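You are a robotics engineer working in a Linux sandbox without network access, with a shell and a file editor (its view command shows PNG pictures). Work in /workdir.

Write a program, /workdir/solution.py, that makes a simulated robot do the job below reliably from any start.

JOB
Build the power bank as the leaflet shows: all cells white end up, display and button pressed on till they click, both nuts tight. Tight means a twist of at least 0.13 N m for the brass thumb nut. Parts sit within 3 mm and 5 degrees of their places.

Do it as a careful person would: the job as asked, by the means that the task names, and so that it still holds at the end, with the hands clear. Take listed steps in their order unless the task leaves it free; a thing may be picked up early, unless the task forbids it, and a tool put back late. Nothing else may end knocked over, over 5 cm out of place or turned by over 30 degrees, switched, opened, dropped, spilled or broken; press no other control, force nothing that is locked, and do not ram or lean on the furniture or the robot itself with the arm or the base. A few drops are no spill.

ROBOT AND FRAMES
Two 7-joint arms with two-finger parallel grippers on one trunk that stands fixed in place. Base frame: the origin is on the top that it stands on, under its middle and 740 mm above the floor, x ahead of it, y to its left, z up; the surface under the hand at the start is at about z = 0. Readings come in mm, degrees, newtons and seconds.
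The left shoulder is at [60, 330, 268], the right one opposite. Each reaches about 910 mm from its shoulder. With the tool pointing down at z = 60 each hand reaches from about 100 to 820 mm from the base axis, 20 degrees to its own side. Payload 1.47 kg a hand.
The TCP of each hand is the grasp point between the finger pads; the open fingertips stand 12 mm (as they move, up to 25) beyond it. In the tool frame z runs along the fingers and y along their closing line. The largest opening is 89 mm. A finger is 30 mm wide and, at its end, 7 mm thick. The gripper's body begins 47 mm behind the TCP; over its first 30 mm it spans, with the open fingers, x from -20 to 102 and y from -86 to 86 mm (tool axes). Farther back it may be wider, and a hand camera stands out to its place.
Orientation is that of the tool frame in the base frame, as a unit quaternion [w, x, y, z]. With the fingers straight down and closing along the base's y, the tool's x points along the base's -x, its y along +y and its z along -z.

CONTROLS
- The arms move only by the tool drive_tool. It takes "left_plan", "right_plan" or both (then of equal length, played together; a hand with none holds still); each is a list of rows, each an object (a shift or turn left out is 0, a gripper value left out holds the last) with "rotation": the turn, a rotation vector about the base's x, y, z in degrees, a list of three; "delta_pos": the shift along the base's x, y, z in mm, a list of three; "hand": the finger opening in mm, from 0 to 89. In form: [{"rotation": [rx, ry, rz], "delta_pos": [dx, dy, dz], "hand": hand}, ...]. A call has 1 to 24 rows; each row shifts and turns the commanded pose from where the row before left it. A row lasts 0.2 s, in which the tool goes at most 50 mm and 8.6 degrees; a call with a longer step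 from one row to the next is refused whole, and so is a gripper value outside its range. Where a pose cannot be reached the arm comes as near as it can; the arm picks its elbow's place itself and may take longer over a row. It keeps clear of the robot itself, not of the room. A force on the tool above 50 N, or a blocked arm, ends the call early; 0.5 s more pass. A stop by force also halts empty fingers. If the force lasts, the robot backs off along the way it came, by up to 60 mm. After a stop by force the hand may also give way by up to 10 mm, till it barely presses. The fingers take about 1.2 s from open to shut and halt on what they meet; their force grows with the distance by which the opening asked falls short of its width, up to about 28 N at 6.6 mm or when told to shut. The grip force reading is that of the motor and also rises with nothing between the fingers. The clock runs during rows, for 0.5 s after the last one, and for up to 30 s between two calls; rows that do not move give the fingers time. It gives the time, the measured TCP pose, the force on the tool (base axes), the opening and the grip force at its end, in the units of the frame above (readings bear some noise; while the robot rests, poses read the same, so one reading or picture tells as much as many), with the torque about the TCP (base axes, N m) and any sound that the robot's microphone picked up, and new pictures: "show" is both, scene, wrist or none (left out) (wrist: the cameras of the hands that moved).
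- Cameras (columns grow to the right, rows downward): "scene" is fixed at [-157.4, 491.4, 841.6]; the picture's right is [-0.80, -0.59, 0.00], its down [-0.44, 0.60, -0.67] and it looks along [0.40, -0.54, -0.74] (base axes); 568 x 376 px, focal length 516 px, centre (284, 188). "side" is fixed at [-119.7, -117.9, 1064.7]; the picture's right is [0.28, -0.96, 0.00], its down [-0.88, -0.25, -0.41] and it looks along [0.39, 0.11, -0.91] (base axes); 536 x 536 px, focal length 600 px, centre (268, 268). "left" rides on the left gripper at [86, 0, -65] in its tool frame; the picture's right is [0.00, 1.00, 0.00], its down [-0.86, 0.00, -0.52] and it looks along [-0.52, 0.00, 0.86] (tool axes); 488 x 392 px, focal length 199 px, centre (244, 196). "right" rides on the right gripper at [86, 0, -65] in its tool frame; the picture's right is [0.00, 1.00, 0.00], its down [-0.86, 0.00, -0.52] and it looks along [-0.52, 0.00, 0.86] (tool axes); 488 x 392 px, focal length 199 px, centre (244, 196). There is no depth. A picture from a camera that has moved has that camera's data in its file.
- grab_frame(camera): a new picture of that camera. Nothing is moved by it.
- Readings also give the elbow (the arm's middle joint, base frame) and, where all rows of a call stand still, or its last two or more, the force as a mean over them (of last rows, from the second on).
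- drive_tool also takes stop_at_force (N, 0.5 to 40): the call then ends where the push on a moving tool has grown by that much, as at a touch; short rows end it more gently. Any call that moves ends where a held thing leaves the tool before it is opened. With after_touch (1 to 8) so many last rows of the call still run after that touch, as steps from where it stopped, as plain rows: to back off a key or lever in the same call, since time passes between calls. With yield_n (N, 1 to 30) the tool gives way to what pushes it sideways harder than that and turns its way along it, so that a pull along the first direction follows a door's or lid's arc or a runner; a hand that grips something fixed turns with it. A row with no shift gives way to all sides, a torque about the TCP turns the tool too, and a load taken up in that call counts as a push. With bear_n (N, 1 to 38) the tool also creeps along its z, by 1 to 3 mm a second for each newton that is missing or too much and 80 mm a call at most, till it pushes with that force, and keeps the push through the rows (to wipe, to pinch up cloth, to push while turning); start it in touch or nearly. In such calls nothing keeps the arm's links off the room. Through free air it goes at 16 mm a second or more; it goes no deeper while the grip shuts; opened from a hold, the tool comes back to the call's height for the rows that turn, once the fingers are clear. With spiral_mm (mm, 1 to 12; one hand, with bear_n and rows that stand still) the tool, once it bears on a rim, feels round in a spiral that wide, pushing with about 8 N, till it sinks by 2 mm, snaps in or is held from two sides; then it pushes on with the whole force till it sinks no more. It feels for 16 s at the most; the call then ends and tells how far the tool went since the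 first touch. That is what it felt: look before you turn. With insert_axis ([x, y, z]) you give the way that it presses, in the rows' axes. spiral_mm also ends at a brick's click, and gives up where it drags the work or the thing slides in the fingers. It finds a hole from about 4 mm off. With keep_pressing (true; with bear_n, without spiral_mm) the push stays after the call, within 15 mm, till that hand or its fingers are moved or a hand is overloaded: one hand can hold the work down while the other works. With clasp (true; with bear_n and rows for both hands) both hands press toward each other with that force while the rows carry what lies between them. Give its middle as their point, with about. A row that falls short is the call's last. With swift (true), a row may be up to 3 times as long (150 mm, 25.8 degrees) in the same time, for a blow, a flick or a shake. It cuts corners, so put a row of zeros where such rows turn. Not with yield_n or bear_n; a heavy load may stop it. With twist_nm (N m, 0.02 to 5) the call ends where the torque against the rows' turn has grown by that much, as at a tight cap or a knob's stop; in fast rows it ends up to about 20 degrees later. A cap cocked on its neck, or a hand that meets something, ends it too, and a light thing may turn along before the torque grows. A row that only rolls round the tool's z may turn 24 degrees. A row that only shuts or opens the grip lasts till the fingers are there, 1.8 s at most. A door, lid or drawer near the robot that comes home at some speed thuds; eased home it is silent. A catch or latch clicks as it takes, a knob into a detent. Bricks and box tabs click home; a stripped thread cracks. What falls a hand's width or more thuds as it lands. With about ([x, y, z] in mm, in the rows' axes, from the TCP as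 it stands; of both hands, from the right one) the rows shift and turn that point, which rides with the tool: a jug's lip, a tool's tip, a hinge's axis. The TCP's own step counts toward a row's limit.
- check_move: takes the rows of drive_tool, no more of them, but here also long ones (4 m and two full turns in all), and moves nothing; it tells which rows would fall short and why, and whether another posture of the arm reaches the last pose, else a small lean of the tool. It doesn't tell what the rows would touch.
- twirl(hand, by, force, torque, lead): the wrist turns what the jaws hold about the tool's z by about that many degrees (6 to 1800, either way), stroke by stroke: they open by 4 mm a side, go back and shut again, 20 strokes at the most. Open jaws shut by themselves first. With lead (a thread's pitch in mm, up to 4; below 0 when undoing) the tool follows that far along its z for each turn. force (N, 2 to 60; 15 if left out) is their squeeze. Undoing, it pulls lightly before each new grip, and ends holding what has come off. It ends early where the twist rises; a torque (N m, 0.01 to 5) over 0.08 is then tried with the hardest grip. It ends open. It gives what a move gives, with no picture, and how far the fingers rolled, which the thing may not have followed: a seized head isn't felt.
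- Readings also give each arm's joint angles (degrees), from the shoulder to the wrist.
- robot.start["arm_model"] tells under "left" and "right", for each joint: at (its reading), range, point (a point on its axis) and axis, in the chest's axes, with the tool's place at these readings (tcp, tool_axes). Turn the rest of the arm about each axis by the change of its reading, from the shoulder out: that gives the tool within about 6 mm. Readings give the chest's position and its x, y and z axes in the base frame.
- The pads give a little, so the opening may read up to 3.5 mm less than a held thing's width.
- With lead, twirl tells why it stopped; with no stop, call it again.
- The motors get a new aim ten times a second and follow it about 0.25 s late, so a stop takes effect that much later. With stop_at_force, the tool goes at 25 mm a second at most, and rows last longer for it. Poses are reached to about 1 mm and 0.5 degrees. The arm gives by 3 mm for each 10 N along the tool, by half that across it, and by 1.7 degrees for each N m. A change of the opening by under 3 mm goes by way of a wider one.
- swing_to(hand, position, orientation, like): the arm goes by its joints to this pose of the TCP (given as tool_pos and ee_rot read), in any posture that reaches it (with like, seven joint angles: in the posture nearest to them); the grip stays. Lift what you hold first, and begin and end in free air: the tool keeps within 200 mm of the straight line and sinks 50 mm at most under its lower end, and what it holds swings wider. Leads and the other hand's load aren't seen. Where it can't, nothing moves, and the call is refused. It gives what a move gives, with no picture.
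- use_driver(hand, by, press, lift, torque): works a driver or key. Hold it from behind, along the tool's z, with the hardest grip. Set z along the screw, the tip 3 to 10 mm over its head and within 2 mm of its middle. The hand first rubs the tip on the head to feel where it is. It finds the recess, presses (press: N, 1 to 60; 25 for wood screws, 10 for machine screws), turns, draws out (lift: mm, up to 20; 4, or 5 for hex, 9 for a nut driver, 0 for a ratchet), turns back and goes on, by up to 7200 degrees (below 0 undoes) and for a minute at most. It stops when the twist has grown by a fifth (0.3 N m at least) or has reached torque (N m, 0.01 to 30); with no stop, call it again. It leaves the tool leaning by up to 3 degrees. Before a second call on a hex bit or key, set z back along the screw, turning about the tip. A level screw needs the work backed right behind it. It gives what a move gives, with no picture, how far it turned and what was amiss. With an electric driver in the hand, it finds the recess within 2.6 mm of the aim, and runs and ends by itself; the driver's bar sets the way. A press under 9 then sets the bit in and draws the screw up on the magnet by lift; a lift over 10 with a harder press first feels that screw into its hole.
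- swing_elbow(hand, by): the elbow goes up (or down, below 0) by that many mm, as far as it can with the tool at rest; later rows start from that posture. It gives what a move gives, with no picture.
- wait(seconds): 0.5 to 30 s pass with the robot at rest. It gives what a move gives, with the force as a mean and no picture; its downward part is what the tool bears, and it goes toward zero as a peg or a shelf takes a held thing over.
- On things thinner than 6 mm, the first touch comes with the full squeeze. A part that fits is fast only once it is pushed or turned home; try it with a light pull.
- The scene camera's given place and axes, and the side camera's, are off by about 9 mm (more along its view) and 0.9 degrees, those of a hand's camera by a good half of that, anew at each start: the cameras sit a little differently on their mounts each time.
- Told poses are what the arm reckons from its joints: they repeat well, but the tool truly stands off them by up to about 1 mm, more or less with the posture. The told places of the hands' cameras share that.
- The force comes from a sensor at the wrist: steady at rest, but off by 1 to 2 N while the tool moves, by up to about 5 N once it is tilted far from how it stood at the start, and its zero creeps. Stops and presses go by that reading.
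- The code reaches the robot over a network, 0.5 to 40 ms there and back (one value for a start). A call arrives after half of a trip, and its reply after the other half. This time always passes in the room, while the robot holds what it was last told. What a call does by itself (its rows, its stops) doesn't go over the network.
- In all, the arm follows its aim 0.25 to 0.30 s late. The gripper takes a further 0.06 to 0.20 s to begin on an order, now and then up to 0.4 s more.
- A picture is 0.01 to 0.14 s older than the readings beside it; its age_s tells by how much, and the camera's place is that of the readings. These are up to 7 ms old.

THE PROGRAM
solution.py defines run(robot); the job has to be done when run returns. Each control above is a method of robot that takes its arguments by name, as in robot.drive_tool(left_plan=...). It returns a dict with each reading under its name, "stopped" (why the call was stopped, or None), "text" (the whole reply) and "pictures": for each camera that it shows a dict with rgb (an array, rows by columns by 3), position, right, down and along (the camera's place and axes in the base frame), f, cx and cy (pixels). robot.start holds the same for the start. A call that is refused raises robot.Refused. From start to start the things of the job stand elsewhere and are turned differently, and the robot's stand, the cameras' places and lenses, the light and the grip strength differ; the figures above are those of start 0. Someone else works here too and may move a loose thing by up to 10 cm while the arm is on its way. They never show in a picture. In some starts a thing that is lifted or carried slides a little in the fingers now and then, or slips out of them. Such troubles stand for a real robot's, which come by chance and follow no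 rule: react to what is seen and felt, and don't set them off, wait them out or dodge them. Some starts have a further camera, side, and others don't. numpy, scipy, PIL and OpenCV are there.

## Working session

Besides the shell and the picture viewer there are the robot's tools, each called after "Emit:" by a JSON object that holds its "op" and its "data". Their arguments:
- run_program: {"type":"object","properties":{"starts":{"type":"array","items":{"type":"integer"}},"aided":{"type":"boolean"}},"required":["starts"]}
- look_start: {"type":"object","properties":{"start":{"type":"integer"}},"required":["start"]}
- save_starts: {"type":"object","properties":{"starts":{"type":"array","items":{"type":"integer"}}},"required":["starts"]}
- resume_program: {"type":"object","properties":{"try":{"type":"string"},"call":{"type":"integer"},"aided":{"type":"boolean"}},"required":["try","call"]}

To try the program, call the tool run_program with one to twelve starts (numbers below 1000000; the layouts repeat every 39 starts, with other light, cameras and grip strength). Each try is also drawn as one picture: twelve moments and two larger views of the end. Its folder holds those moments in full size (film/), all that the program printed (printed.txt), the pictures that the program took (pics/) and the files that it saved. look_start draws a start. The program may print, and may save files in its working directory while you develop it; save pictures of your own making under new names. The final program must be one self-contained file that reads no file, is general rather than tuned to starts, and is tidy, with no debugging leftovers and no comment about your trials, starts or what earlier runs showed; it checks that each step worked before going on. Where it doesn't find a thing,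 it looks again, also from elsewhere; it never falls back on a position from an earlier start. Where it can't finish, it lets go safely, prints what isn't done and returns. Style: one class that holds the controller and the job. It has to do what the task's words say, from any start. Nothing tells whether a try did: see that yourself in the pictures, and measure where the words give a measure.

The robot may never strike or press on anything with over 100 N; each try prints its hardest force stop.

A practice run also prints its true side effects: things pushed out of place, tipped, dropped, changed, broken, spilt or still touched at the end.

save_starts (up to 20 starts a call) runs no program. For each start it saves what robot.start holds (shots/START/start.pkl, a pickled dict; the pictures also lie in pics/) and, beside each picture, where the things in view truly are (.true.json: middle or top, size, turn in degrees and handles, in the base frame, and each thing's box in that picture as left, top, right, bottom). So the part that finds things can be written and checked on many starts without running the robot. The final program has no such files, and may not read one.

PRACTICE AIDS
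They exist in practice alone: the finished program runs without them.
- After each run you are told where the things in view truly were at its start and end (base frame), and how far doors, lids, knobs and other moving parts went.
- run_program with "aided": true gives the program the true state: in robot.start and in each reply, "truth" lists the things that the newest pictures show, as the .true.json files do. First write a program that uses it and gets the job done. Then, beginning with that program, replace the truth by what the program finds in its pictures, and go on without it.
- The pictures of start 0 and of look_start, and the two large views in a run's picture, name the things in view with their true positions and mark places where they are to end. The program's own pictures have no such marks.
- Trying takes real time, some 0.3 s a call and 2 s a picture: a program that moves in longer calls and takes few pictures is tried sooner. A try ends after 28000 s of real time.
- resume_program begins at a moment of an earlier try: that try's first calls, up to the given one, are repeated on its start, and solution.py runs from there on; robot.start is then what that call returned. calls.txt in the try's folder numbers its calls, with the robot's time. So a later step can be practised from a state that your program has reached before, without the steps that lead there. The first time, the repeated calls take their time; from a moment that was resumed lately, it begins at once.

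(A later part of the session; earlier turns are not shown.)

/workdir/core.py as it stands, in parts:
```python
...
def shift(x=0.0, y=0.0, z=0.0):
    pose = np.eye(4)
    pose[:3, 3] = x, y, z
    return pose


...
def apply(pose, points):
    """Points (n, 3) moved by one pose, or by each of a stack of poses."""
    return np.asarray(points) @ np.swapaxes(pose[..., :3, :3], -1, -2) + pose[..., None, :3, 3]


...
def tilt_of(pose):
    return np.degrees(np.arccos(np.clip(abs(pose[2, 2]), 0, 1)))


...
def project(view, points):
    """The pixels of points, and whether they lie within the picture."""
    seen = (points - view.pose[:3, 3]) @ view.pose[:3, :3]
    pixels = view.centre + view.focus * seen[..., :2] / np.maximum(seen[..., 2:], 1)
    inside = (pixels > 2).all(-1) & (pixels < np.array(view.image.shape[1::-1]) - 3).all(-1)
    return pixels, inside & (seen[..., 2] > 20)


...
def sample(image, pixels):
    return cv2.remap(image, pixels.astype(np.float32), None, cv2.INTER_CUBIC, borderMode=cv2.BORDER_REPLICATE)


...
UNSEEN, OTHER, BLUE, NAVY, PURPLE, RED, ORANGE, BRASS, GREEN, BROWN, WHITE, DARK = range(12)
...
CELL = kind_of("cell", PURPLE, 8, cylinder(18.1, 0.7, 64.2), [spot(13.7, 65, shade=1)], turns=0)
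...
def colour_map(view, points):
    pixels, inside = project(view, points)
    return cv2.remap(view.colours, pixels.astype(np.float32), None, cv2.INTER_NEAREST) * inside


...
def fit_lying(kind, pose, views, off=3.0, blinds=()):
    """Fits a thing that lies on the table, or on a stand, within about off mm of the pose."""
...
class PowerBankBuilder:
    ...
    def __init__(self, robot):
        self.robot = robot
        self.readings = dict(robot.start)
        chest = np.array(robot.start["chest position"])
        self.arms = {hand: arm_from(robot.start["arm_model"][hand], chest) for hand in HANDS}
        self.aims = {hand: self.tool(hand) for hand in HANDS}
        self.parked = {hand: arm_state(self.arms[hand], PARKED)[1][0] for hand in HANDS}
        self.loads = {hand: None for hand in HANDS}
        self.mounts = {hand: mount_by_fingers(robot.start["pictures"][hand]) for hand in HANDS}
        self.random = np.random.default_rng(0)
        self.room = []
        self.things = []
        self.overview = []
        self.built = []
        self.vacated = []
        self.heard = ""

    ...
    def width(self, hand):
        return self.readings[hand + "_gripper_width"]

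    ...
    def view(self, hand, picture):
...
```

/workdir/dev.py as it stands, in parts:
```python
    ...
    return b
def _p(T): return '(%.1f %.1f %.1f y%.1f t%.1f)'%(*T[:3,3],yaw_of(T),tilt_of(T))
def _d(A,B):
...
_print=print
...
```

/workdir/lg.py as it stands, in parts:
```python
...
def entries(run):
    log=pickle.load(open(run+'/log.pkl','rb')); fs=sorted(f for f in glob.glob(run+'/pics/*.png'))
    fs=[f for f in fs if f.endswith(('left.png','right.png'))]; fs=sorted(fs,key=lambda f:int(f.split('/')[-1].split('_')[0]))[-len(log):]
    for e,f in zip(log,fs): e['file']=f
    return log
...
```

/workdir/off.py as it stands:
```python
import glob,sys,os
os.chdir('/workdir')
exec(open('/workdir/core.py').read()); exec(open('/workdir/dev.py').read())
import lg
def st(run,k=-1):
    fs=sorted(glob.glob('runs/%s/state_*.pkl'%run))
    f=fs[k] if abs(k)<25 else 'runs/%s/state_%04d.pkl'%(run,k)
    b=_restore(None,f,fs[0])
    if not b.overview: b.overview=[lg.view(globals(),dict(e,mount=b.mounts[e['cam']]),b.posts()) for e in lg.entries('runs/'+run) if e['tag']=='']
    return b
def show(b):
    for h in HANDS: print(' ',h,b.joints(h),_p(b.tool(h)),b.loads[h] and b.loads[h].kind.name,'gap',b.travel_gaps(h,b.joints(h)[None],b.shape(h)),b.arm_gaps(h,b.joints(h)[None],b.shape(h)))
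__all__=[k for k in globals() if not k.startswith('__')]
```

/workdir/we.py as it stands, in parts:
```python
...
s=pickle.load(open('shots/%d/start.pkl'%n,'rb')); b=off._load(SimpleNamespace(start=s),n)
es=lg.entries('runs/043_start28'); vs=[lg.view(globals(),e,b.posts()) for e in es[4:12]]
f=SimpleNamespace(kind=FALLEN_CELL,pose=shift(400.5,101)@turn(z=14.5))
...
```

View /workdir/v/we.png

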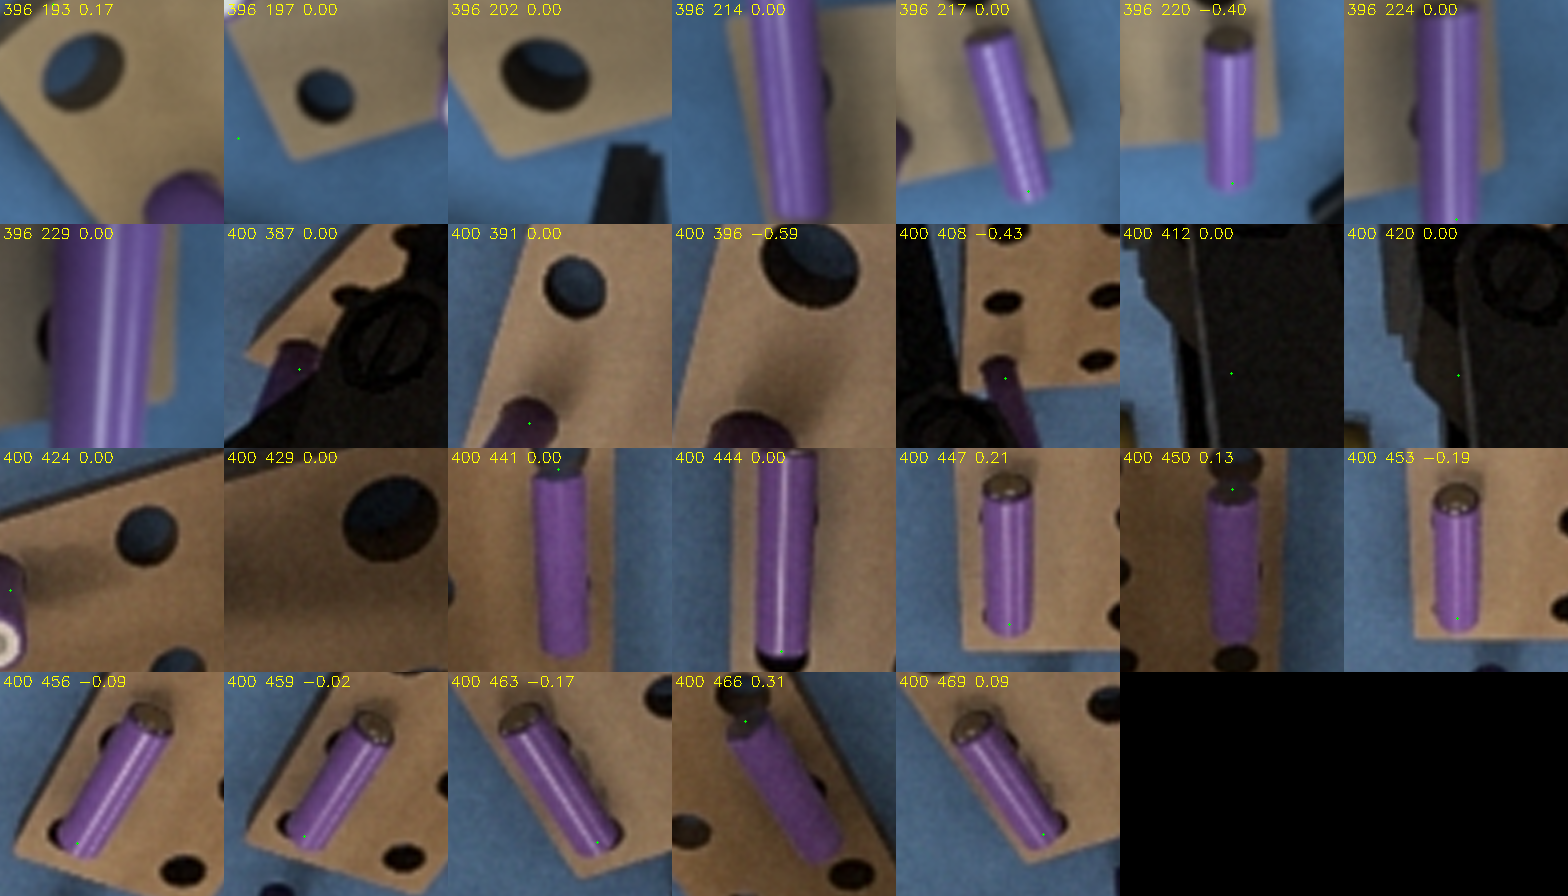

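```bash
cd /workdir && export OMP_NUM_THREADS=1 && cat > we6.py <<'E'
from off import *
from off import _print,_p
import pickle
out=[];tiles=[]
ang=np.radians(np.arange(0,360,30))
for run in sorted(glob.glob('runs/051_start*'))+['runs/044_start31','runs/044_start37','runs/044_start28','runs/043_start28']:
    for e in lg.entries(run):
        if e['tag'] not in('cell','') or e['load'] or ('051' in run and e['tag']==''): continue
        r=e['readings']; h=e['cam']
        if not 20<r[h+'_gripper_width']<30: continue
        v=lg.view(globals(),e,[])
        T=v.tool; 
        if tilt_of(T)>3: 
            c=T[:3,3]+T[:3,2]*((60-T[2,3])/T[2,2]) if '051' in run else T[:3,3]
            c=min((c,T[:3,3]),key=lambda c:-fit_lying(CELL,shift(*c[:2]),[v],5)[1])
        else: c=T[:3,3]
        pose,s,n=fit_lying(CELL,shift(*c[:2]),[v],4)
        top=apply(pose,[(0,0,65)])
        if s<0.28 or colour_map(v,apply(pose,[(0,0,40)])[None])[0,0]!=PURPLE or (tilt_of(T)<3 and T[2,3]>70 and np.linalg.norm((pose-T)[:2,3])>6): continue
        rings=np.array([[(r*np.cos(t),r*np.sin(t),64.7) for t in ang] for r in (1.5,5.5,8.3)])
        c=sample(v.image,project(v,apply(pose,rings))[0]); table=np.median(v.image[v.colours==BLUE],0)
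        rel=np.log(np.maximum(np.median(c,1),1e-3)/table)[:,1]
        out.append((run[-3:],e['n'],round(T[2,3]),round(rel[1],2),round(rel[1]-rel[0],2),round(float(np.median(c[1,:,1])),2)))
        px=project(v,top)[0][0]; half=int(14*v.focus/np.linalg.norm(v.pose[:3,3]-top[0]))+1; sc=48/half
        im=cv2.warpAffine(v.rgb,np.array([[sc,0,sc*(half-px[0])],[0,sc,sc*(half-px[1])]],float),(96,96),flags=cv2.INTER_CUBIC)
        cv2.putText(im,'%s %d'%out[-1][:2],(0,10),0,0.35,(255,255,0)); cv2.putText(im,'%.1f %.1f'%out[-1][3:5],(0,92),0,0.4,(0,255,0)); tiles.append(im)
o=np.argsort([x[3]+2*x[4] for x in out]); _print(len(out),np.percentile([x[3] for x in out],[0,5,10,50,100]),np.percentile([x[4] for x in out],[0,5,10,50,100]))
tiles=[tiles[i] for i in o[:64]]
cv2.imwrite('v/we.png',np.vstack([np.hstack(tiles[i:i+16]) for i in range(0,len(tiles),16)])[...,::-1])
E
python3 we6.py
```

```text
305 [-2.26 -0.49 -0.15  1.32  2.59] [-1.72 -1.17 -0.82  0.11  1.73]
```

View /workdir/v/we.png

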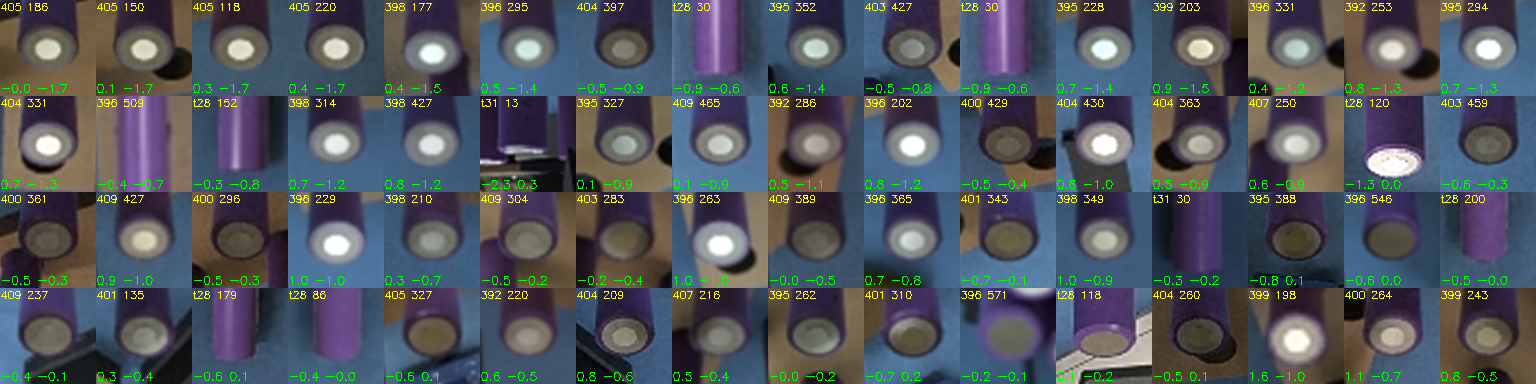

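```bash
cd /workdir; wc -l src/*.py; cat src/10_geometry.py src/20_robot.py
```

```text
   124 src/10_geometry.py
   140 src/20_robot.py
   163 src/30_edges.py
   183 src/35_parts.py
   268 src/40_finding.py
   311 src/50_motion.py
   219 src/60_seeing.py
   545 src/70_handling.py
  1953 total
"""Builds the power bank with two arms, going by the cameras on the hands and by touch.

The table is surveyed first: parts are found by their colours and placed exactly by fitting their edges to the
pictures. They are then fitted in the leaflet's order. For each one a hand, a grip and a clear way are planned; a part
that lies awkwardly is first moved to a handier spot. Each step is checked by sight, touch or sound, and is taken up
again from what is seen if it went wrong. Lengths are in mm, angles in degrees, forces in N and twists in N m.
"""

from types import SimpleNamespace

import cv2
import numpy as np
from scipy.spatial.transform import Rotation

# ----------------------------------------------------------------------------------------------
# Poses (4 x 4, mm and degrees) and solids
# ----------------------------------------------------------------------------------------------

HANDS = ("left", "right")
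DOWN = np.diag([-1.0, 1.0, -1.0, 1.0])


def shift(x=0.0, y=0.0, z=0.0):
    pose = np.eye(4)
    pose[:3, 3] = x, y, z
    return pose


def turn(x=0.0, y=0.0, z=0.0):
    pose = np.eye(4)
    pose[:3, :3] = Rotation.from_rotvec([x, y, z], degrees=True).as_matrix()
    return pose


def inverse(pose):
    result = np.eye(4)
    result[:3, :3] = pose[:3, :3].T
    result[:3, 3] = -pose[:3, :3].T @ pose[:3, 3]
    return result


def apply(pose, points):
    """Points (n, 3) moved by one pose, or by each of a stack of poses."""
    return np.asarray(points) @ np.swapaxes(pose[..., :3, :3], -1, -2) + pose[..., None, :3, 3]


def step_between(start, end):
    """Shift and rotation vector from one pose to another, in the axes that both are given in."""
    rotation = Rotation.from_matrix(end[:3, :3] @ start[:3, :3].T).as_rotvec(degrees=True)
    return end[:3, 3] - start[:3, 3], rotation


def stepped(pose, delta, rotation):
    result = turn(*rotation) @ pose
    result[:3, 3] = pose[:3, 3] + delta
    return result


def poses_between(start, end, mm, degrees):
    delta, rotation = step_between(start, end)
    count = max(1, int(np.ceil(max(np.linalg.norm(delta) / mm, np.linalg.norm(rotation) / degrees))))
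    return [stepped(start, delta * k / count, rotation * k / count) for k in range(1, count + 1)]


def yaw_of(pose):
    return np.degrees(np.arctan2(pose[1, 0], pose[0, 0]))


def tilt_of(pose):
    return np.degrees(np.arccos(np.clip(abs(pose[2, 2]), 0, 1)))


def level(pose, z=None):
    """The upright pose at the same place and with the same yaw."""
    return shift(pose[0, 3], pose[1, 3], pose[2, 3] if z is None else z) @ turn(z=yaw_of(pose))


def distance(a, b):
    return float(np.linalg.norm(a[:3, 3] - b[:3, 3]))


def prism(length, width, bottom, top, radius=0.0, x=0.0, y=0.0):
    """An upright block with rounded corners; a cylinder if the radius is half its width."""
    return SimpleNamespace(pose=shift(x, y, (bottom + top) / 2), radius=radius,
                           half=np.array([length, width, top - bottom]) / 2)


def cylinder(diameter, bottom, top, x=0.0, y=0.0):
    return prism(diameter, diameter, bottom, top, diameter / 2, x, y)


def placed(pose, solids):
    return [SimpleNamespace(pose=pose @ s.pose, radius=s.radius, half=s.half) for s in solids]


def depth_outside(solid, points):
    """Signed distance of points from a solid."""
    local = np.abs((points - solid.pose[:3, 3]) @ solid.pose[:3, :3]) - solid.half
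    x, y, z = local[..., 0] + solid.radius, local[..., 1] + solid.radius, local[..., 2]
    flat = np.hypot(np.maximum(x, 0), np.maximum(y, 0)) + np.minimum(np.maximum(x, y), 0) - solid.radius
    return np.hypot(np.maximum(flat, 0), np.maximum(z, 0)) + np.minimum(np.maximum(flat, z), 0)


def gap_to(solids, centres, radii, limit=40.0):
    """Smallest gap, up to limit, between the solids and each set of balls (..., n, 3)."""
    gap = np.full(centres.shape[:-2], limit)
    low, high = centres.reshape(-1, 3).min(0), centres.reshape(-1, 3).max(0)
    for solid in solids:
        reach = np.abs(solid.pose[:3, :3]) @ solid.half + limit + np.max(radii)
        if (solid.pose[:3, 3] + reach > low).all() and (solid.pose[:3, 3] - reach < high).all():
            gap = np.minimum(gap, (depth_outside(solid, centres) - radii).min(-1))
    return gap


def gap_between(centres, radii, others, other_radii):
    """Smallest gap between two sets of balls."""
    apart = np.linalg.norm(centres[..., :, None, :] - others[..., None, :, :], axis=-1)
    return (apart - radii[:, None] - other_radii).min((-1, -2))


def grid(*axes):
    return np.stack(np.meshgrid(*axes, indexing="ij"), -1).reshape(-1, len(axes)).astype(float)


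# ----------------------------------------------------------------------------------------------
# The robot's shape and kinematics
# ----------------------------------------------------------------------------------------------

# Balls that cover the right arm with all joints at zero: link, centre from the arm's foot, radius.
ARM_BALLS = np.array([
    (1, 0, 0, 267, 52), (2, 0, 72, 267, 52), (2, 0, 72, 330, 50), (2, 0, 72, 390, 55), (2, 0, 0, 435, 48),
    (3, 5, 0, 480, 46), (3, 30, 0, 525, 48), (3, 52, 15, 561, 52),
    (4, 52, -72, 561, 62), (4, 15, -68, 600, 56), (4, -25, -62, 640, 56), (4, -25, -15, 675, 46),
    (4, -25, 0, 715, 44), (5, -25, 0, 750, 42), (5, -25, -35, 795, 42), (5, -25, -70, 845, 38),
    (5, -25, -70, 903, 45), (6, -25, 5, 903, 48), (6, -65, 0, 903, 45), (6, -101, 0, 895, 52),
    (6, -101, 0, 950, 42), (7, -101, 0, 985, 44)], float)
ARM_LINKS, ARM_RADII = ARM_BALLS[:, 0].astype(int), ARM_BALLS[:, 4]
ARM_FOOT = [cylinder(130, 0, 14), cylinder(96, 0, 267), prism(60, 60, 0, 60, 10, x=-60)]
FOOT_HULL = np.array([(16, 0, 69, 58), (14, 0, 147, 47), (-10, 0, 149, 56), (3, 0, 270, 63)], float)
CAMERA_POST = [cylinder(100, 0, 70), prism(172, 76, 60, 150, 25, x=-20)] + placed(
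    shift(-15, 0, 150) @ turn(y=-14), [cylinder(44, 0, 640), prism(150, 150, 590, 740, 20)])
NOMINAL_MOUNT = np.array([[0, -0.8559, -0.5172, 86], [1, 0, 0, 0], [0, -0.5172, 0.8559, -65], [0, 0, 0, 1.0]])


def tip_reach(opening):
    """How far the fingertips stand beyond the TCP; the fingers move on an arc."""
    return np.sqrt(55.0 ** 2 - ((opening - 17.0) / 2) ** 2) - 29.8


def gripper_balls(opening):
    """Balls (x, y, z, radius) that cover the gripper in the tool frame, finest at the fingertips."""
    inner, tip = opening / 2, tip_reach(opening)
    elbow = np.array([np.interp(opening, (10, 45, 89), v) for v in ((51, 67, 82), (-44, -53, -71))])
    knuckle = np.array([inner + 11, tip - 47])
    across = np.linspace(-15, 15, 6)
    half = [grid(across, (inner + 1, inner + 6), (tip - 1, tip - 7), [1]),
            grid(across[[0, 2, 3, 5]], (inner + 2, inner + 10.5), (tip - 16, tip - 26, tip - 36), [2]),
            grid((-8, 8), [knuckle[0]], [knuckle[1]], [9]),
            [(0, *(knuckle + (elbow - knuckle) * s), 12.5) for s in (0.3, 0.55, 0.8, 1.0)],
            grid((-10, 10), (14, 40), [-60], [13]), [(22, 10, -64, 13)], grid([0], [26], (-80, -110, -140), [32]),
            grid((-47,), [7], (-95, -115), [13]), grid((90, 104), [6], (-78, -88), [12])]
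    half = np.concatenate([np.asarray(part, float) for part in half])
    middle = [(-10, 0, -60, 13), (10, 0, -60, 13), (0, 0, -125, 38), (0, 0, -165, 44),
              (45, 0, -114, 8), (62, 0, -104, 8), (77, 0, -95, 8)]
    return np.concatenate([half, half * (1, -1, 1, 1), middle])


def gripper_hull(opening):
    """Coarse balls round the gripper that the robot does not let into FOOT_HULL or into an arm."""
    tip = tip_reach(opening)
    half = np.array([(0, opening / 2 + 3, tip - 12, 30), (0, 0.39 * opening + 7, tip - 35, 33),
                     (0, 0.39 * opening + 47, tip - 84, 19)])
    return np.concatenate([half, half * (1, -1, 1, 1), [(-6, 0, -103, 61), (84, 0, -84, 36)]])


def gripper_blinds(opening):
    """Blocks that stand for the gripper where it hides things from its own camera."""
    inner, tip = opening / 2 - 0.5, tip_reach(opening) - 2
    fingers = [block for side in (-1, 1) for block in (
        prism(32, 13, tip - 41, tip, y=side * (inner + 6.5)), prism(32, 60, -80, tip - 33, y=side * (inner + 33)))]
    return fingers + [prism(50, 110, -160, -47)]


def link_poses(points, axes, angles):
    """Displacement (n, 8, 4, 4) of each link for n sets of joint angles."""
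    angles = np.radians(np.atleast_2d(angles))[..., None, None]
    cross = np.cross(np.eye(3), axes[:, None])
    joints = np.tile(np.eye(4), (len(angles), 7, 1, 1))
    joints[..., :3, :3] += np.sin(angles) * cross + (1 - np.cos(angles)) * (cross @ cross)
    joints[..., :3, 3] = points - (joints[..., :3, :3] @ points[..., None])[..., 0]
    links = [np.broadcast_to(np.eye(4), joints[:, 0].shape)]
    for k in range(7):
        links.append(links[-1] @ joints[:, k])
    return np.stack(links, 1)


def arm_from(model, chest):
    """The arm's description, brought to the posture with all joints at zero."""
    axes = np.array(model["axis"]) / np.linalg.norm(model["axis"], axis=1)[:, None]
    points = np.array(model["point"]) + chest
    links = link_poses(points, axes, -np.array(model["at"]))[0]
    tool = shift(*(model["tcp"] + chest))
    tool[:3, :3] = Rotation.from_matrix(np.array(model["tool_axes"]).T).as_matrix()
    side = np.sign(axes[0, 2])
    foot = points[0] * (1, 1, 0)
    return SimpleNamespace(points=apply(links[1:], points[:, None])[:, 0], tool=links[7] @ tool,
                           axes=(links[1:, :3, :3] @ axes[..., None])[..., 0], side=side, foot=foot,
                           limits=np.array(model["range"]), balls=ARM_BALLS[:, 1:4] * (1, side, 1) + foot)


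def arm_state(arm, angles):
    """Tool poses and the centres of the arm's balls for sets of joint angles."""
    links = link_poses(arm.points, arm.axes, angles)
    return links[:, 7] @ arm.tool, apply(links[:, ARM_LINKS], arm.balls[:, None])[:, :, 0]


def solve_joints(arm, target, angles, rounds):
    """Moves each set of joint angles to the target by the least motion; tells which got there."""
    angles = np.array(angles, float).reshape(-1, 7)
    for _ in range(rounds + 1):
        links = link_poses(arm.points, arm.axes, angles)
        tool = links[:, 7] @ arm.tool
        axes = (links[:, 1:, :3, :3] @ arm.axes[..., None])[..., 0]
        lever = tool[:, None, :3, 3] - apply(links[:, 1:], arm.points[:, None])[:, :, 0]
        columns = np.concatenate([np.cross(axes, lever) / 300, axes], -1)
        rotation = Rotation.from_matrix(target[:3, :3] @ tool[:, :3, :3].transpose(0, 2, 1)).as_rotvec()
        error = np.c_[(target[:3, 3] - tool[:, :3, 3]) / 300, rotation]
        normal = columns.transpose(0, 2, 1) @ columns + 1e-4 * np.eye(6)
        change = (columns @ np.linalg.solve(normal, error[..., None]))[..., 0]
        angles += np.degrees(change / np.maximum(1, np.abs(change).max(1) / 0.5)[:, None])
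    return angles, np.linalg.norm(error, axis=1) < 2e-3


def postures_for(arm, target, near):
    """Distinct postures in which the arm reaches the target, the elbow swung to various sides."""
    offset = target[:3, 3] - 200 * target[:3, 2] - arm.foot
    heading = np.degrees(np.arctan2(offset[1] * arm.side, offset[0]))
    seeds = [(heading - swivel * share, lean, swivel, 120, 0, 70, 0)
             for swivel, share in ((0, 0), (25, 0), (-25, 0), (45, 0.6), (-45, 0.6), (90, 0.6), (-90, 0.6))
             for lean in (-25, 30)]
    if np.hypot(*offset[:2]) < 330:
        seeds += [(heading - swivel, 10, swivel, 150, flip, -20, 0)
                  for swivel in (0, 70, -70) for flip in (150, -150, 100, -100)]
    seeds = np.array(seeds + [near], float)
    tools = arm_state(arm, seeds)[0][:, :3]
    roll = np.arctan2(tools[..., 1] @ target[:3, 0], tools[..., 0] @ target[:3, 0])
    seeds[:, 6] += np.degrees(roll) * arm.side
    angles, reached = solve_joints(arm, target, seeds, 14)
    angles[:, ::2] = (angles[:, ::2] + 180) % 360 - 180
    distinct = []
    for posture in angles[reached & (joint_room(arm, angles) > 3)]:
        if all(np.abs(posture - other).max() > 8 for other in distinct):
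            distinct.append(posture)
    return np.array(distinct).reshape(-1, 7)


def joint_room(arm, angles):
    return np.minimum(angles - arm.limits[:, 0], arm.limits[:, 1] - angles).min(-1)


def joint_line(start, end, degrees=3.0):
    return np.linspace(start, end, 2 + int(np.abs(end - start).max() / degrees))
```

```bash
cd /workdir; cat src/35_parts.py src/30_edges.py
```

```text
# ----------------------------------------------------------------------------------------------
# The parts. Each one's origin is the middle of its underside, with x along its length.
# ----------------------------------------------------------------------------------------------

RODS = (-47.5, 47.5)
ROD_TOP = 108.0
BORES = grid((-31.5, -10.5, 10.5, 31.5), (-10.5, 10.5))
# Degrees by which a grip may slant about the closing line, and their costs.
SLANTS = {0: 0, 20: 1.5, 35: 2.5, -25: 3, -35: 3.5, 42: 5, -42: 5, 50: 5.5, 58: 6}
NO_SLANT = {0: 0}
ALONG = (0, 14, -14, 27, -27, 38, -38)
UNSEEN, OTHER, BLUE, NAVY, PURPLE, RED, ORANGE, BRASS, GREEN, BROWN, WHITE, DARK = range(12)
SOLID_COLOURS = [OTHER, NAVY, PURPLE, RED, ORANGE, BRASS, GREEN, WHITE, DARK]


def mark(length, width, z, radius=0.0, x=0.0, y=0.0, shade=0):
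    return edges_of(prism(length, width, z, z, radius, x, y), "mark", shade)


def spot(diameter, z, x=0.0, y=0.0, shade=-1):
    return mark(diameter, diameter, z, diameter / 2, x, y, shade)


def kind_of(name, colour, count, body, features, extras=(), shade=0, turns=2, leans=False):
    """turns is the number of ways round that look alike (0 if round); leans: it may lie aslant on a stand.

    upright is how far it has to be lifted straight up before it may go sideways. A kind that is a part which
    has fallen over names that part, and has the part's pose in its own frame as stance."""
    length, width, height = 2 * body.half[0], 2 * body.half[1], body.pose[2, 3] + body.half[2]
    kind = SimpleNamespace(name=name, colour=colour, count=count, length=length, width=width, height=height,
                           radius=body.radius, solids=[body, *extras], turns=turns, leans=leans,
                           grips=[], upright=3, drop=0, stance=np.eye(4),
                           edges=np.concatenate([edges_of(body, shade=shade), *features]))
    kind.part = kind
    return kind


def walls(top):
    return ([prism(114, 2.7, 0, top, y=y) for y in (-24.65, 24.65)]
            + [prism(2.7, 52, 0, top, x=x) for x in (-55.65, 55.65)])


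def strips_and_holes(z):
    return [mark(76, 8, z + 0.25, y=y) for y in (-10.5, 10.5)] + [spot(4.9, z, x) for x in RODS]


BASE = kind_of("base", DARK, 1, prism(114, 52, 0, 12, 4),
               [mark(108.5, 46.5, 12, 2, shade=-1)] + [edges_of(cylinder(3.9, 14, ROD_TOP, x)) for x in RODS],
               [cylinder(4, 0, ROD_TOP, x) for x in RODS], shade=-1)
PLATE = kind_of("contact plate", GREEN, 1, prism(107, 45, 0, 5.1, 2.5), strips_and_holes(5.1), leans=True)
HOLDER = kind_of("cell holder", DARK, 1, prism(107, 45, 0, 24, 2.5),
                 [spot(19, 24, x, y) for x, y in BORES] + [spot(4.8, 24, x) for x in RODS], shade=-1)
CELL = kind_of("cell", PURPLE, 8, cylinder(18.1, 0.7, 64.2), [spot(13.7, 65, shade=1)], turns=0)
CAP = kind_of("cell cap", ORANGE, 1, prism(107, 45, 0, 14, 2.5), strips_and_holes(14))
SPACER = kind_of("spacer", WHITE, 2, cylinder(12, 0, 10), [spot(12, 10, shade=1), spot(5, 10)], turns=0)
BOARD = kind_of("control board", NAVY, 1, prism(106, 43, 0, 2, 3),
                [spot(5, 2, x, shade=0) for x in RODS] + [mark(14, 6.5, 14, 0, -28, y, 1) for y in (-9, 9)]
                + [mark(14, 5, 8.4, x=6, shade=1), mark(20, 16, 4.8, x=6), mark(7, 7, 4.3, x=30, shade=1),
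                   mark(9, 9, 5.2, 0, 27, 14)],
                [prism(14, 24.5, 2, 14, x=-28), prism(4, 9, 2, 14, x=-14), prism(20, 16, 2, 4.8, x=6),
                 prism(14, 5, 2, 8.4, x=6), prism(7, 7, 2, 9, x=30), prism(9, 9, 2, 5.2, 0, 27, 14)],
                turns=1, leans=True)
BUTTON = kind_of("button", RED, 1, cylinder(11.2, 0, 11.2), [spot(11, 11.2, shade=0)], turns=0)
DISPLAY = kind_of("display", WHITE, 1, prism(26.3, 20.2, 0, 9.7, 0.5),
                  [mark(26.4, 20.4, 9.7, shade=1), mark(22.5, 16.5, 9.7, shade=-1)])
CASE = kind_of("case", WHITE, 1, prism(114, 52, 0, 80, 4),
               [mark(114, 52, 80, 4, shade=1), mark(108.5, 46.4, 80, 2, shade=-1)])
LID = kind_of("lid", DARK, 1, prism(114, 52, 0, 8, 4),
              [spot(4.8, 8, x) for x in RODS] + [mark(15, 7.6, 8, 2, -28, y) for y in (-9, 9)]
              + [mark(28, 22, 8, 2, 6), spot(13.9, 8, 30, shade=0), mark(5, 10.6, 8, 2.4, -14, shade=-1)],
              turns=1, leans=True)
NUT = kind_of("thumb nut", BRASS, 2, cylinder(18, 0, 9.9), [spot(18, 9.8, shade=0), spot(5, 9.5)], turns=0)
FALLEN_CELL = kind_of("fallen cell", PURPLE, 0, prism(64, 18, 0, 13), [])
RACK = kind_of("rack", BROWN, 1, prism(190, 90, 0, 16, 2), [mark(190, 90, 16, 2)])
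TRAY = kind_of("tray", BRASS, 1, prism(110, 90, 0, 20, 10), [])
PARTS = (BASE, PLATE, HOLDER, CELL, CAP, SPACER, BOARD, BUTTON, DISPLAY, CASE, LID, NUT)


def load_balls(kind, in_hand):
    """Balls that cover a held thing, in the tool frame."""
    balls = []
    for solid in placed(in_hand, kind.solids):
        inner = np.maximum(solid.half - 4, 0)
        balls += list(apply(solid.pose, grid(*(np.linspace(-h, h, 1 + int(np.ceil(h / 14))) for h in inner))))
    return np.c_[balls, np.full(len(balls), 5.5)]


def hand_shape(opening, load=None):
    """The gripper with what it holds, as balls in the tool frame."""
    balls = gripper_balls(opening)
    if load:
        balls = np.concatenate([balls, load_balls(load.kind, load.in_hand)])
    return SimpleNamespace(centres=balls[:, :3], radii=balls[:, 3], bulk=balls[balls[:, 3] > 5],
                           hull=gripper_hull(opening))


def held_by(kind, width, tips, offsets=(0,), yaws=(0,), slants=SLANTS, extra=4, stands_up=False):
    """Adds a way to hold a part: the width between the fingers, their tips' height, their places and turns on it.

    The first way is the one to fit it with. Further ones, at an extra cost, and slanting grips serve to fetch it from
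    a tight place. A slanting hand holds a low part with the lower corner of its fingers, a tall one with the upper
    corner. With stands_up, the hand turns over on its way and so sets a fallen part on its feet."""
    carries, stance = (kind.part, kind.stance) if stands_up else (kind, np.eye(4))
    first, corner = not kind.grips, -6 if tips > 30 else 10
    kind.grips += [SimpleNamespace(width=width, tips=tips, fits=first and not slant, carries=carries, stance=stance,
                                   hanging=carries.height if stands_up else tips,
                                   cost=slants[slant] + abs(x - offsets[0]) / 9 + extra * (not first),
                                   pose=shift(x, 0, tips + abs(slant) / 20) @ turn(z=yaw) @ DOWN @ turn(y=slant)
                                   @ shift(corner * np.sign(slant), 0, -tip_reach(width)))
                   for slant in slants for x in offsets for yaw in yaws]
    kind.grips.sort(key=lambda grip: grip.cost)


def goes_to(kind, seats, entry, guide, drop=0):
    """The part's seats on the base, the height at which it begins to fit tightly, and the part it fits there.

    drop is how far above its seat the part may be let go if the fingers cannot follow it all the way."""
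    vars(kind).update(seats=[shift(*seat) for seat in seats], entry=entry, guide=guide, drop=drop)


BASE.solids[:1] = [prism(114, 52, 0, 3, 4)] + walls(12)
CASE.solids[:1] = walls(80)
CELL.upright = 20
ON_ITS_SIDE = shift(-32.5, 0, 9.05) @ turn(y=90)
vars(FALLEN_CELL).update(part=CELL, stance=ON_ITS_SIDE, solids=placed(ON_ITS_SIDE, CELL.solids),
                         edges=placed_edges(ON_ITS_SIDE, sleeve_edges(cylinder(17.2, 1, 64))))
held_by(BASE, 52, 4, (-16, 16, 0))
held_by(BASE, 4, 72, RODS[:1], (90, -90))
held_by(PLATE, 45, 0.5, ALONG, slants=NO_SLANT)
held_by(HOLDER, 45, 9, ALONG)
held_by(CELL, 18.2, 52)
held_by(FALLEN_CELL, 18.2, 3, (10, 20, -5), slants={45: 0, 52: 1}, stands_up=True)
held_by(FALLEN_CELL, 18.2, 3, (0, 22, -22), (0, 180), extra=12)
held_by(CAP, 45, 2, ALONG)
held_by(SPACER, 12, 2)
held_by(BOARD, 24.5, 4, (-28,), (0, 180), NO_SLANT)
held_by(BOARD, 23, 7.5, (-23.5,), (90, -90))
held_by(BUTTON, 11.2, 4)
held_by(BUTTON, 11.2, 1.5, (1.2,), slants={56: 1})
held_by(DISPLAY, 20.2, 2.5, (0, 5, -5))
held_by(CASE, 52, 55, ALONG)
held_by(LID, 52, 1, ALONG, (0, 180), NO_SLANT)
held_by(NUT, 18, 3.5)
goes_to(PLATE, [(0, 0, 3)], ROD_TOP, BASE, drop=17)
goes_to(HOLDER, [(0, 0, 8)], ROD_TOP, BASE)
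goes_to(CELL, [(x, y, 8) for x, y in BORES], 32, HOLDER, drop=16)
goes_to(CAP, [(0, 0, 61)], ROD_TOP, BASE)
goes_to(SPACER, [(x, 0, 75) for x in RODS], ROD_TOP, BASE)
goes_to(BOARD, [(0, 0, 85)], ROD_TOP, BASE)
goes_to(BUTTON, [(30, 0, 89.3)], 95, BOARD)
goes_to(DISPLAY, [(6, 0, 89.6)], 95, BOARD)
goes_to(CASE, [(0, 0, 12)], 88, CAP)
goes_to(LID, [(0, 0, 92)], ROD_TOP, CASE)
goes_to(NUT, [(x, 0, 100) for x in RODS], ROD_TOP, LID)
BOARD.seats.append(BOARD.seats[0] @ turn(z=180))


def ways_round(kind):
    """The turns about its own upright axis that leave a part looking the same."""
    return [turn(z=yaw) for yaw in np.arange(0, 360, 360 / (kind.turns or 24))]


def as_if_flat(thing):
    """In a leaning thing's own frame, the level pose at the height of its lowest corner."""
    corners = apply(thing.pose, grid((-0.5, 0.5), (-0.5, 0.5), [0]) * (thing.kind.length, thing.kind.width, 0))
    return inverse(thing.pose) @ level(thing.pose, max(0.0, corners[:, 2].min()))


def top_of(kind):
    return max(solid.pose[2, 3] + solid.half[2] for solid in kind.solids)


def lifted(tool, height, upright=np.inf):
    """The tool raised by a height: straight up at first, and beyond upright mm back along its own axis."""
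    slanting = max(0, height - upright)
    return shift(*(tool[:3, 2] * slanting / tool[2, 2])) @ shift(z=height - slanting) @ tool


def above(tool, hanging=0.0, upright=np.inf):
    """The pose over the given one at which the fingers, and what hangs from them, pass over everything."""
    return lifted(tool, max(0, CLEAR_HEIGHT + 26 + max(hanging, 0) - tool[2, 3]), upright)


# ----------------------------------------------------------------------------------------------
# Fitting a model's edges to pictures
# ----------------------------------------------------------------------------------------------

EDGE = np.dtype([("point", float, 3), ("span", float, 3), ("face", float, 3), ("wall", float, 3),
                 ("flat", bool), ("shade", float)])
EDGE_STEP = 2.5


def edges_of(solid, style="outline", shade=0):
    """Short pieces of a solid's edges: of its "outline", of a "cutout", or of its top as a flat "mark".

    shade is 1 where the inside is lighter than the outside, -1 where it is darker, else 0."""
    (length, width, height), radius = solid.half, solid.radius
    facets = 1 if radius == 0 else 3 if radius < min(length, width) else 6
    angles = np.radians(np.linspace(0, 90, facets + 1) + 90 * np.arange(4)[:, None])
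    middles = np.array([(1, 1), (-1, 1), (-1, -1), (1, -1)]) * (length - radius, width - radius)
    corners = (middles[:, None] + radius * np.stack([np.cos(angles), np.sin(angles)], -1)).reshape(-1, 2)
    corners = np.c_[corners, np.zeros(len(corners))]
    corners = corners[np.linalg.norm(np.roll(corners, -1, 0) - corners, axis=1) > 1e-6]
    sides, up = np.roll(corners, -1, 0) - corners, np.array([0, 0, 1.0])
    walls = np.cross(sides, up) / np.linalg.norm(sides, axis=1)[:, None] * (-1 if style == "cutout" else 1)
    lines = []
    for corner, side, wall, last_wall in zip(corners, sides, walls, np.roll(walls, 1, 0)):
        lines.append((corner + height * up, side, up, wall))
        if style != "mark":
            lines.append((corner - height * up, side, -up, wall))
        if style == "outline":
            lines.append((corner - height * up, 2 * height * up, last_wall, wall))
    pieces = []
    for start, span, face, wall in lines:
        count = int(np.ceil(np.linalg.norm(span) / EDGE_STEP))
        pieces += [(start + span * (k + 0.5) / count, span / count, face, wall, style == "mark", shade)
                   for k in range(count)]
    return placed_edges(solid.pose, np.array(pieces, EDGE))


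def sleeve_edges(solid):
    """The outline of an upright cylinder's wall alone, as a light patch."""
    edges = edges_of(solid, shade=1)
    rims = edges["flat"] = edges["face"][:, 2] != 0
    edges["face"][rims], edges["wall"][rims] = edges["wall"][rims], edges["face"][rims]
    return edges


def placed_edges(pose, edges):
    edges = edges.copy()
    edges["point"] = apply(pose, edges["point"])
    for name in ("span", "face", "wall"):
        edges[name] = edges[name] @ pose[:3, :3].T
    return edges


def view_of(picture, pose, blinds=()):
    """A picture with its camera's pose, and the solids close to the camera that hide things from it."""
    image = cv2.GaussianBlur((picture["rgb"].astype(np.float32) / 255) ** 2.2, (0, 0), 0.6)
    return SimpleNamespace(image=image, pose=pose, focus=picture["f"], blinds=list(blinds),
                           centre=np.array([picture["cx"], picture["cy"]]) - 0.5)


def project(view, points):
    """The pixels of points, and whether they lie within the picture."""
    seen = (points - view.pose[:3, 3]) @ view.pose[:3, :3]
    pixels = view.centre + view.focus * seen[..., :2] / np.maximum(seen[..., 2:], 1)
    inside = (pixels > 2).all(-1) & (pixels < np.array(view.image.shape[1::-1]) - 3).all(-1)
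    return pixels, inside & (seen[..., 2] > 20)


def hidden(eye, points, solids):
    """Which points the solids, taken as boxes, hide from the eye."""
    result = np.zeros(points.shape[:-1], bool)
    for solid in solids:
        start = (eye - solid.pose[:3, 3]) @ solid.pose[:3, :3]
        way = (points - eye) @ solid.pose[:3, :3] + 1e-9
        half = solid.half - np.array([0.2, 0.2, 0]) * solid.radius
        first, second = (-half - start) / way, (half - start) / way
        enter, leave = np.minimum(first, second).max(-1), np.maximum(first, second).min(-1)
        result |= (enter < leave) & (leave > 0) & (enter < 0.99)
    return result


def sample(image, pixels):
    return cv2.remap(image, pixels.astype(np.float32), None, cv2.INTER_CUBIC, borderMode=cv2.BORDER_REPLICATE)


def look_across(edges, pose, view, reach, blinds=()):
    """Looks across each visible edge piece, reach pixels to either side, at every half pixel.

    Gives how far each piece moves in the picture per mm and degree of the part, its weight, and the
    strength of the picture's edges along that line."""
    local = inverse(pose) @ view.pose
    rays = local[:3, 3] - edges["point"]
    facing, walled = (edges["face"] * rays).sum(1) > 0, (edges["wall"] * rays).sum(1) > 0
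    points = apply(pose, edges["point"])
    pixels, inside = project(view, points)
    keep = inside & np.where(edges["flat"], facing, facing != walled)
    keep[keep] = ~hidden(view.pose[:3, 3], points[keep], view.blinds + list(blinds))
    edges, rays, pixels = edges[keep], rays[keep], pixels[keep]
    if not len(edges):
        return np.zeros((0, 6)), np.zeros(0), np.zeros((0, 4 * reach + 1))
    planes = np.cross(rays, edges["span"])
    planes *= np.sign((planes * (edges["wall"] + edges["face"] * ~edges["flat"][:, None])).sum(1))[:, None]
    normals, depths = planes @ local[:3, :2], -rays @ local[:3, 2]
    sizes = np.linalg.norm(normals, axis=1) + 1e-9
    normals /= sizes[:, None]
    gains = planes * (view.focus / depths / sizes)[:, None]
    motion = np.c_[gains, np.radians(np.cross(edges["point"], gains))]
    weights = np.minimum(1, view.focus * sizes / depths ** 2 / 2)
    line = pixels[:, None] + normals[:, None] * np.arange(-reach - 0.5, reach + 1, 0.5)[:, None]
    aside = 0.6 * weights[:, None, None] * normals[:, None, ::-1] * (1, -1)
    colours = (sample(view.image, line + aside) + sample(view.image, line - aside)) / 2
    change = colours[:, :-2] - colours[:, 2:]
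    strength = np.linalg.norm(change, axis=2) * (change.sum(2) * edges["shade"][:, None] >= 0)
    brightness = cv2.dilate(np.linalg.norm(colours, axis=2), np.ones((1, 13)))[:, 1:-1]
    return motion, weights, strength / (brightness + 0.015)


def nearest_edges(strength, tolerance):
    """For each line the offset of its best edge near the middle, and how far that can be trusted."""
    before, here, after = strength[:, :-2], strength[:, 1:-1], strength[:, 2:]
    peaks = (here >= before) & (here > after)
    offsets = (np.arange(here.shape[1]) - here.shape[1] // 2
               + (before - after) / np.minimum(2 * (before + after - 2 * here), -1e-6)) / 2
    trust = peaks * here ** 2 / (here ** 2 + 0.07 ** 2) / (1 + (offsets / tolerance) ** 2) ** 2
    best = np.arange(len(trust)), trust.argmax(1)
    return np.where(peaks[best], offsets[best], 0), trust[best]


def nudged(pose, offset):
    return pose @ shift(*offset[:3]) @ turn(*offset[3:])


def fit(edges, pose, views, spread, blinds=()):
    """Fits the edges to the views; spread tells how far the pose may be off (mm and degrees, own axes).

    Gives the pose, the share of the edges that the pictures bear out, and how much of them is in view."""
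    def measured(offset, reach):
        found = [look_across(edges, nudged(pose, offset), view, reach, blinds) for view in views]
        return [np.concatenate(part) for part in zip(*found)]

    spread, reach = np.array(spread, float), 20
    motion, weights, strength = measured(np.zeros(6), reach)
    if weights.sum() < 4:
        return pose, 0.0, 0.0
    some = np.linspace(0, len(weights) - 1, min(len(weights), 300)).astype(int)
    merit = (strength ** 2 / (strength ** 2 + 0.1 ** 2) * weights[:, None])[some]
    random, parents = np.random.default_rng(0), np.zeros((1, 6))
    for scale, blur in ((1.0, 2.0), (0.4, 1.5), (0.2, 1.0), (0.1, 0.5)):
        trials = np.repeat(parents, 800 // len(parents), 0) + random.normal(size=(800, 6)) * spread * scale
        trials = np.r_[parents, trials]
        columns = np.clip(np.rint(2 * (trials @ motion[some].T + reach)), 0, 4 * reach).astype(int)
        scores = cv2.GaussianBlur(merit, (9, 1), blur)[np.arange(len(some)), columns].sum(1) / weights[some].sum()
        parents = trials[np.argsort(0.004 * ((trials / spread) ** 2).sum(1) - scores)[:16]]
    offset = parents[0]
    for tolerance in (1.5, 1.2, 1.0, 0.8, 0.8):
        motion, weights, strength = measured(offset, 3)
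        misses, trust = nearest_edges(strength, tolerance)
        weighted = motion.T * weights * trust
        offset = offset + np.linalg.solve(weighted @ motion + np.diag(spread ** -2),
                                          weighted @ misses - offset / spread ** 2)
    return nudged(pose, offset), (weights * trust).sum() / max(weights.sum(), 4), weights.sum()
```

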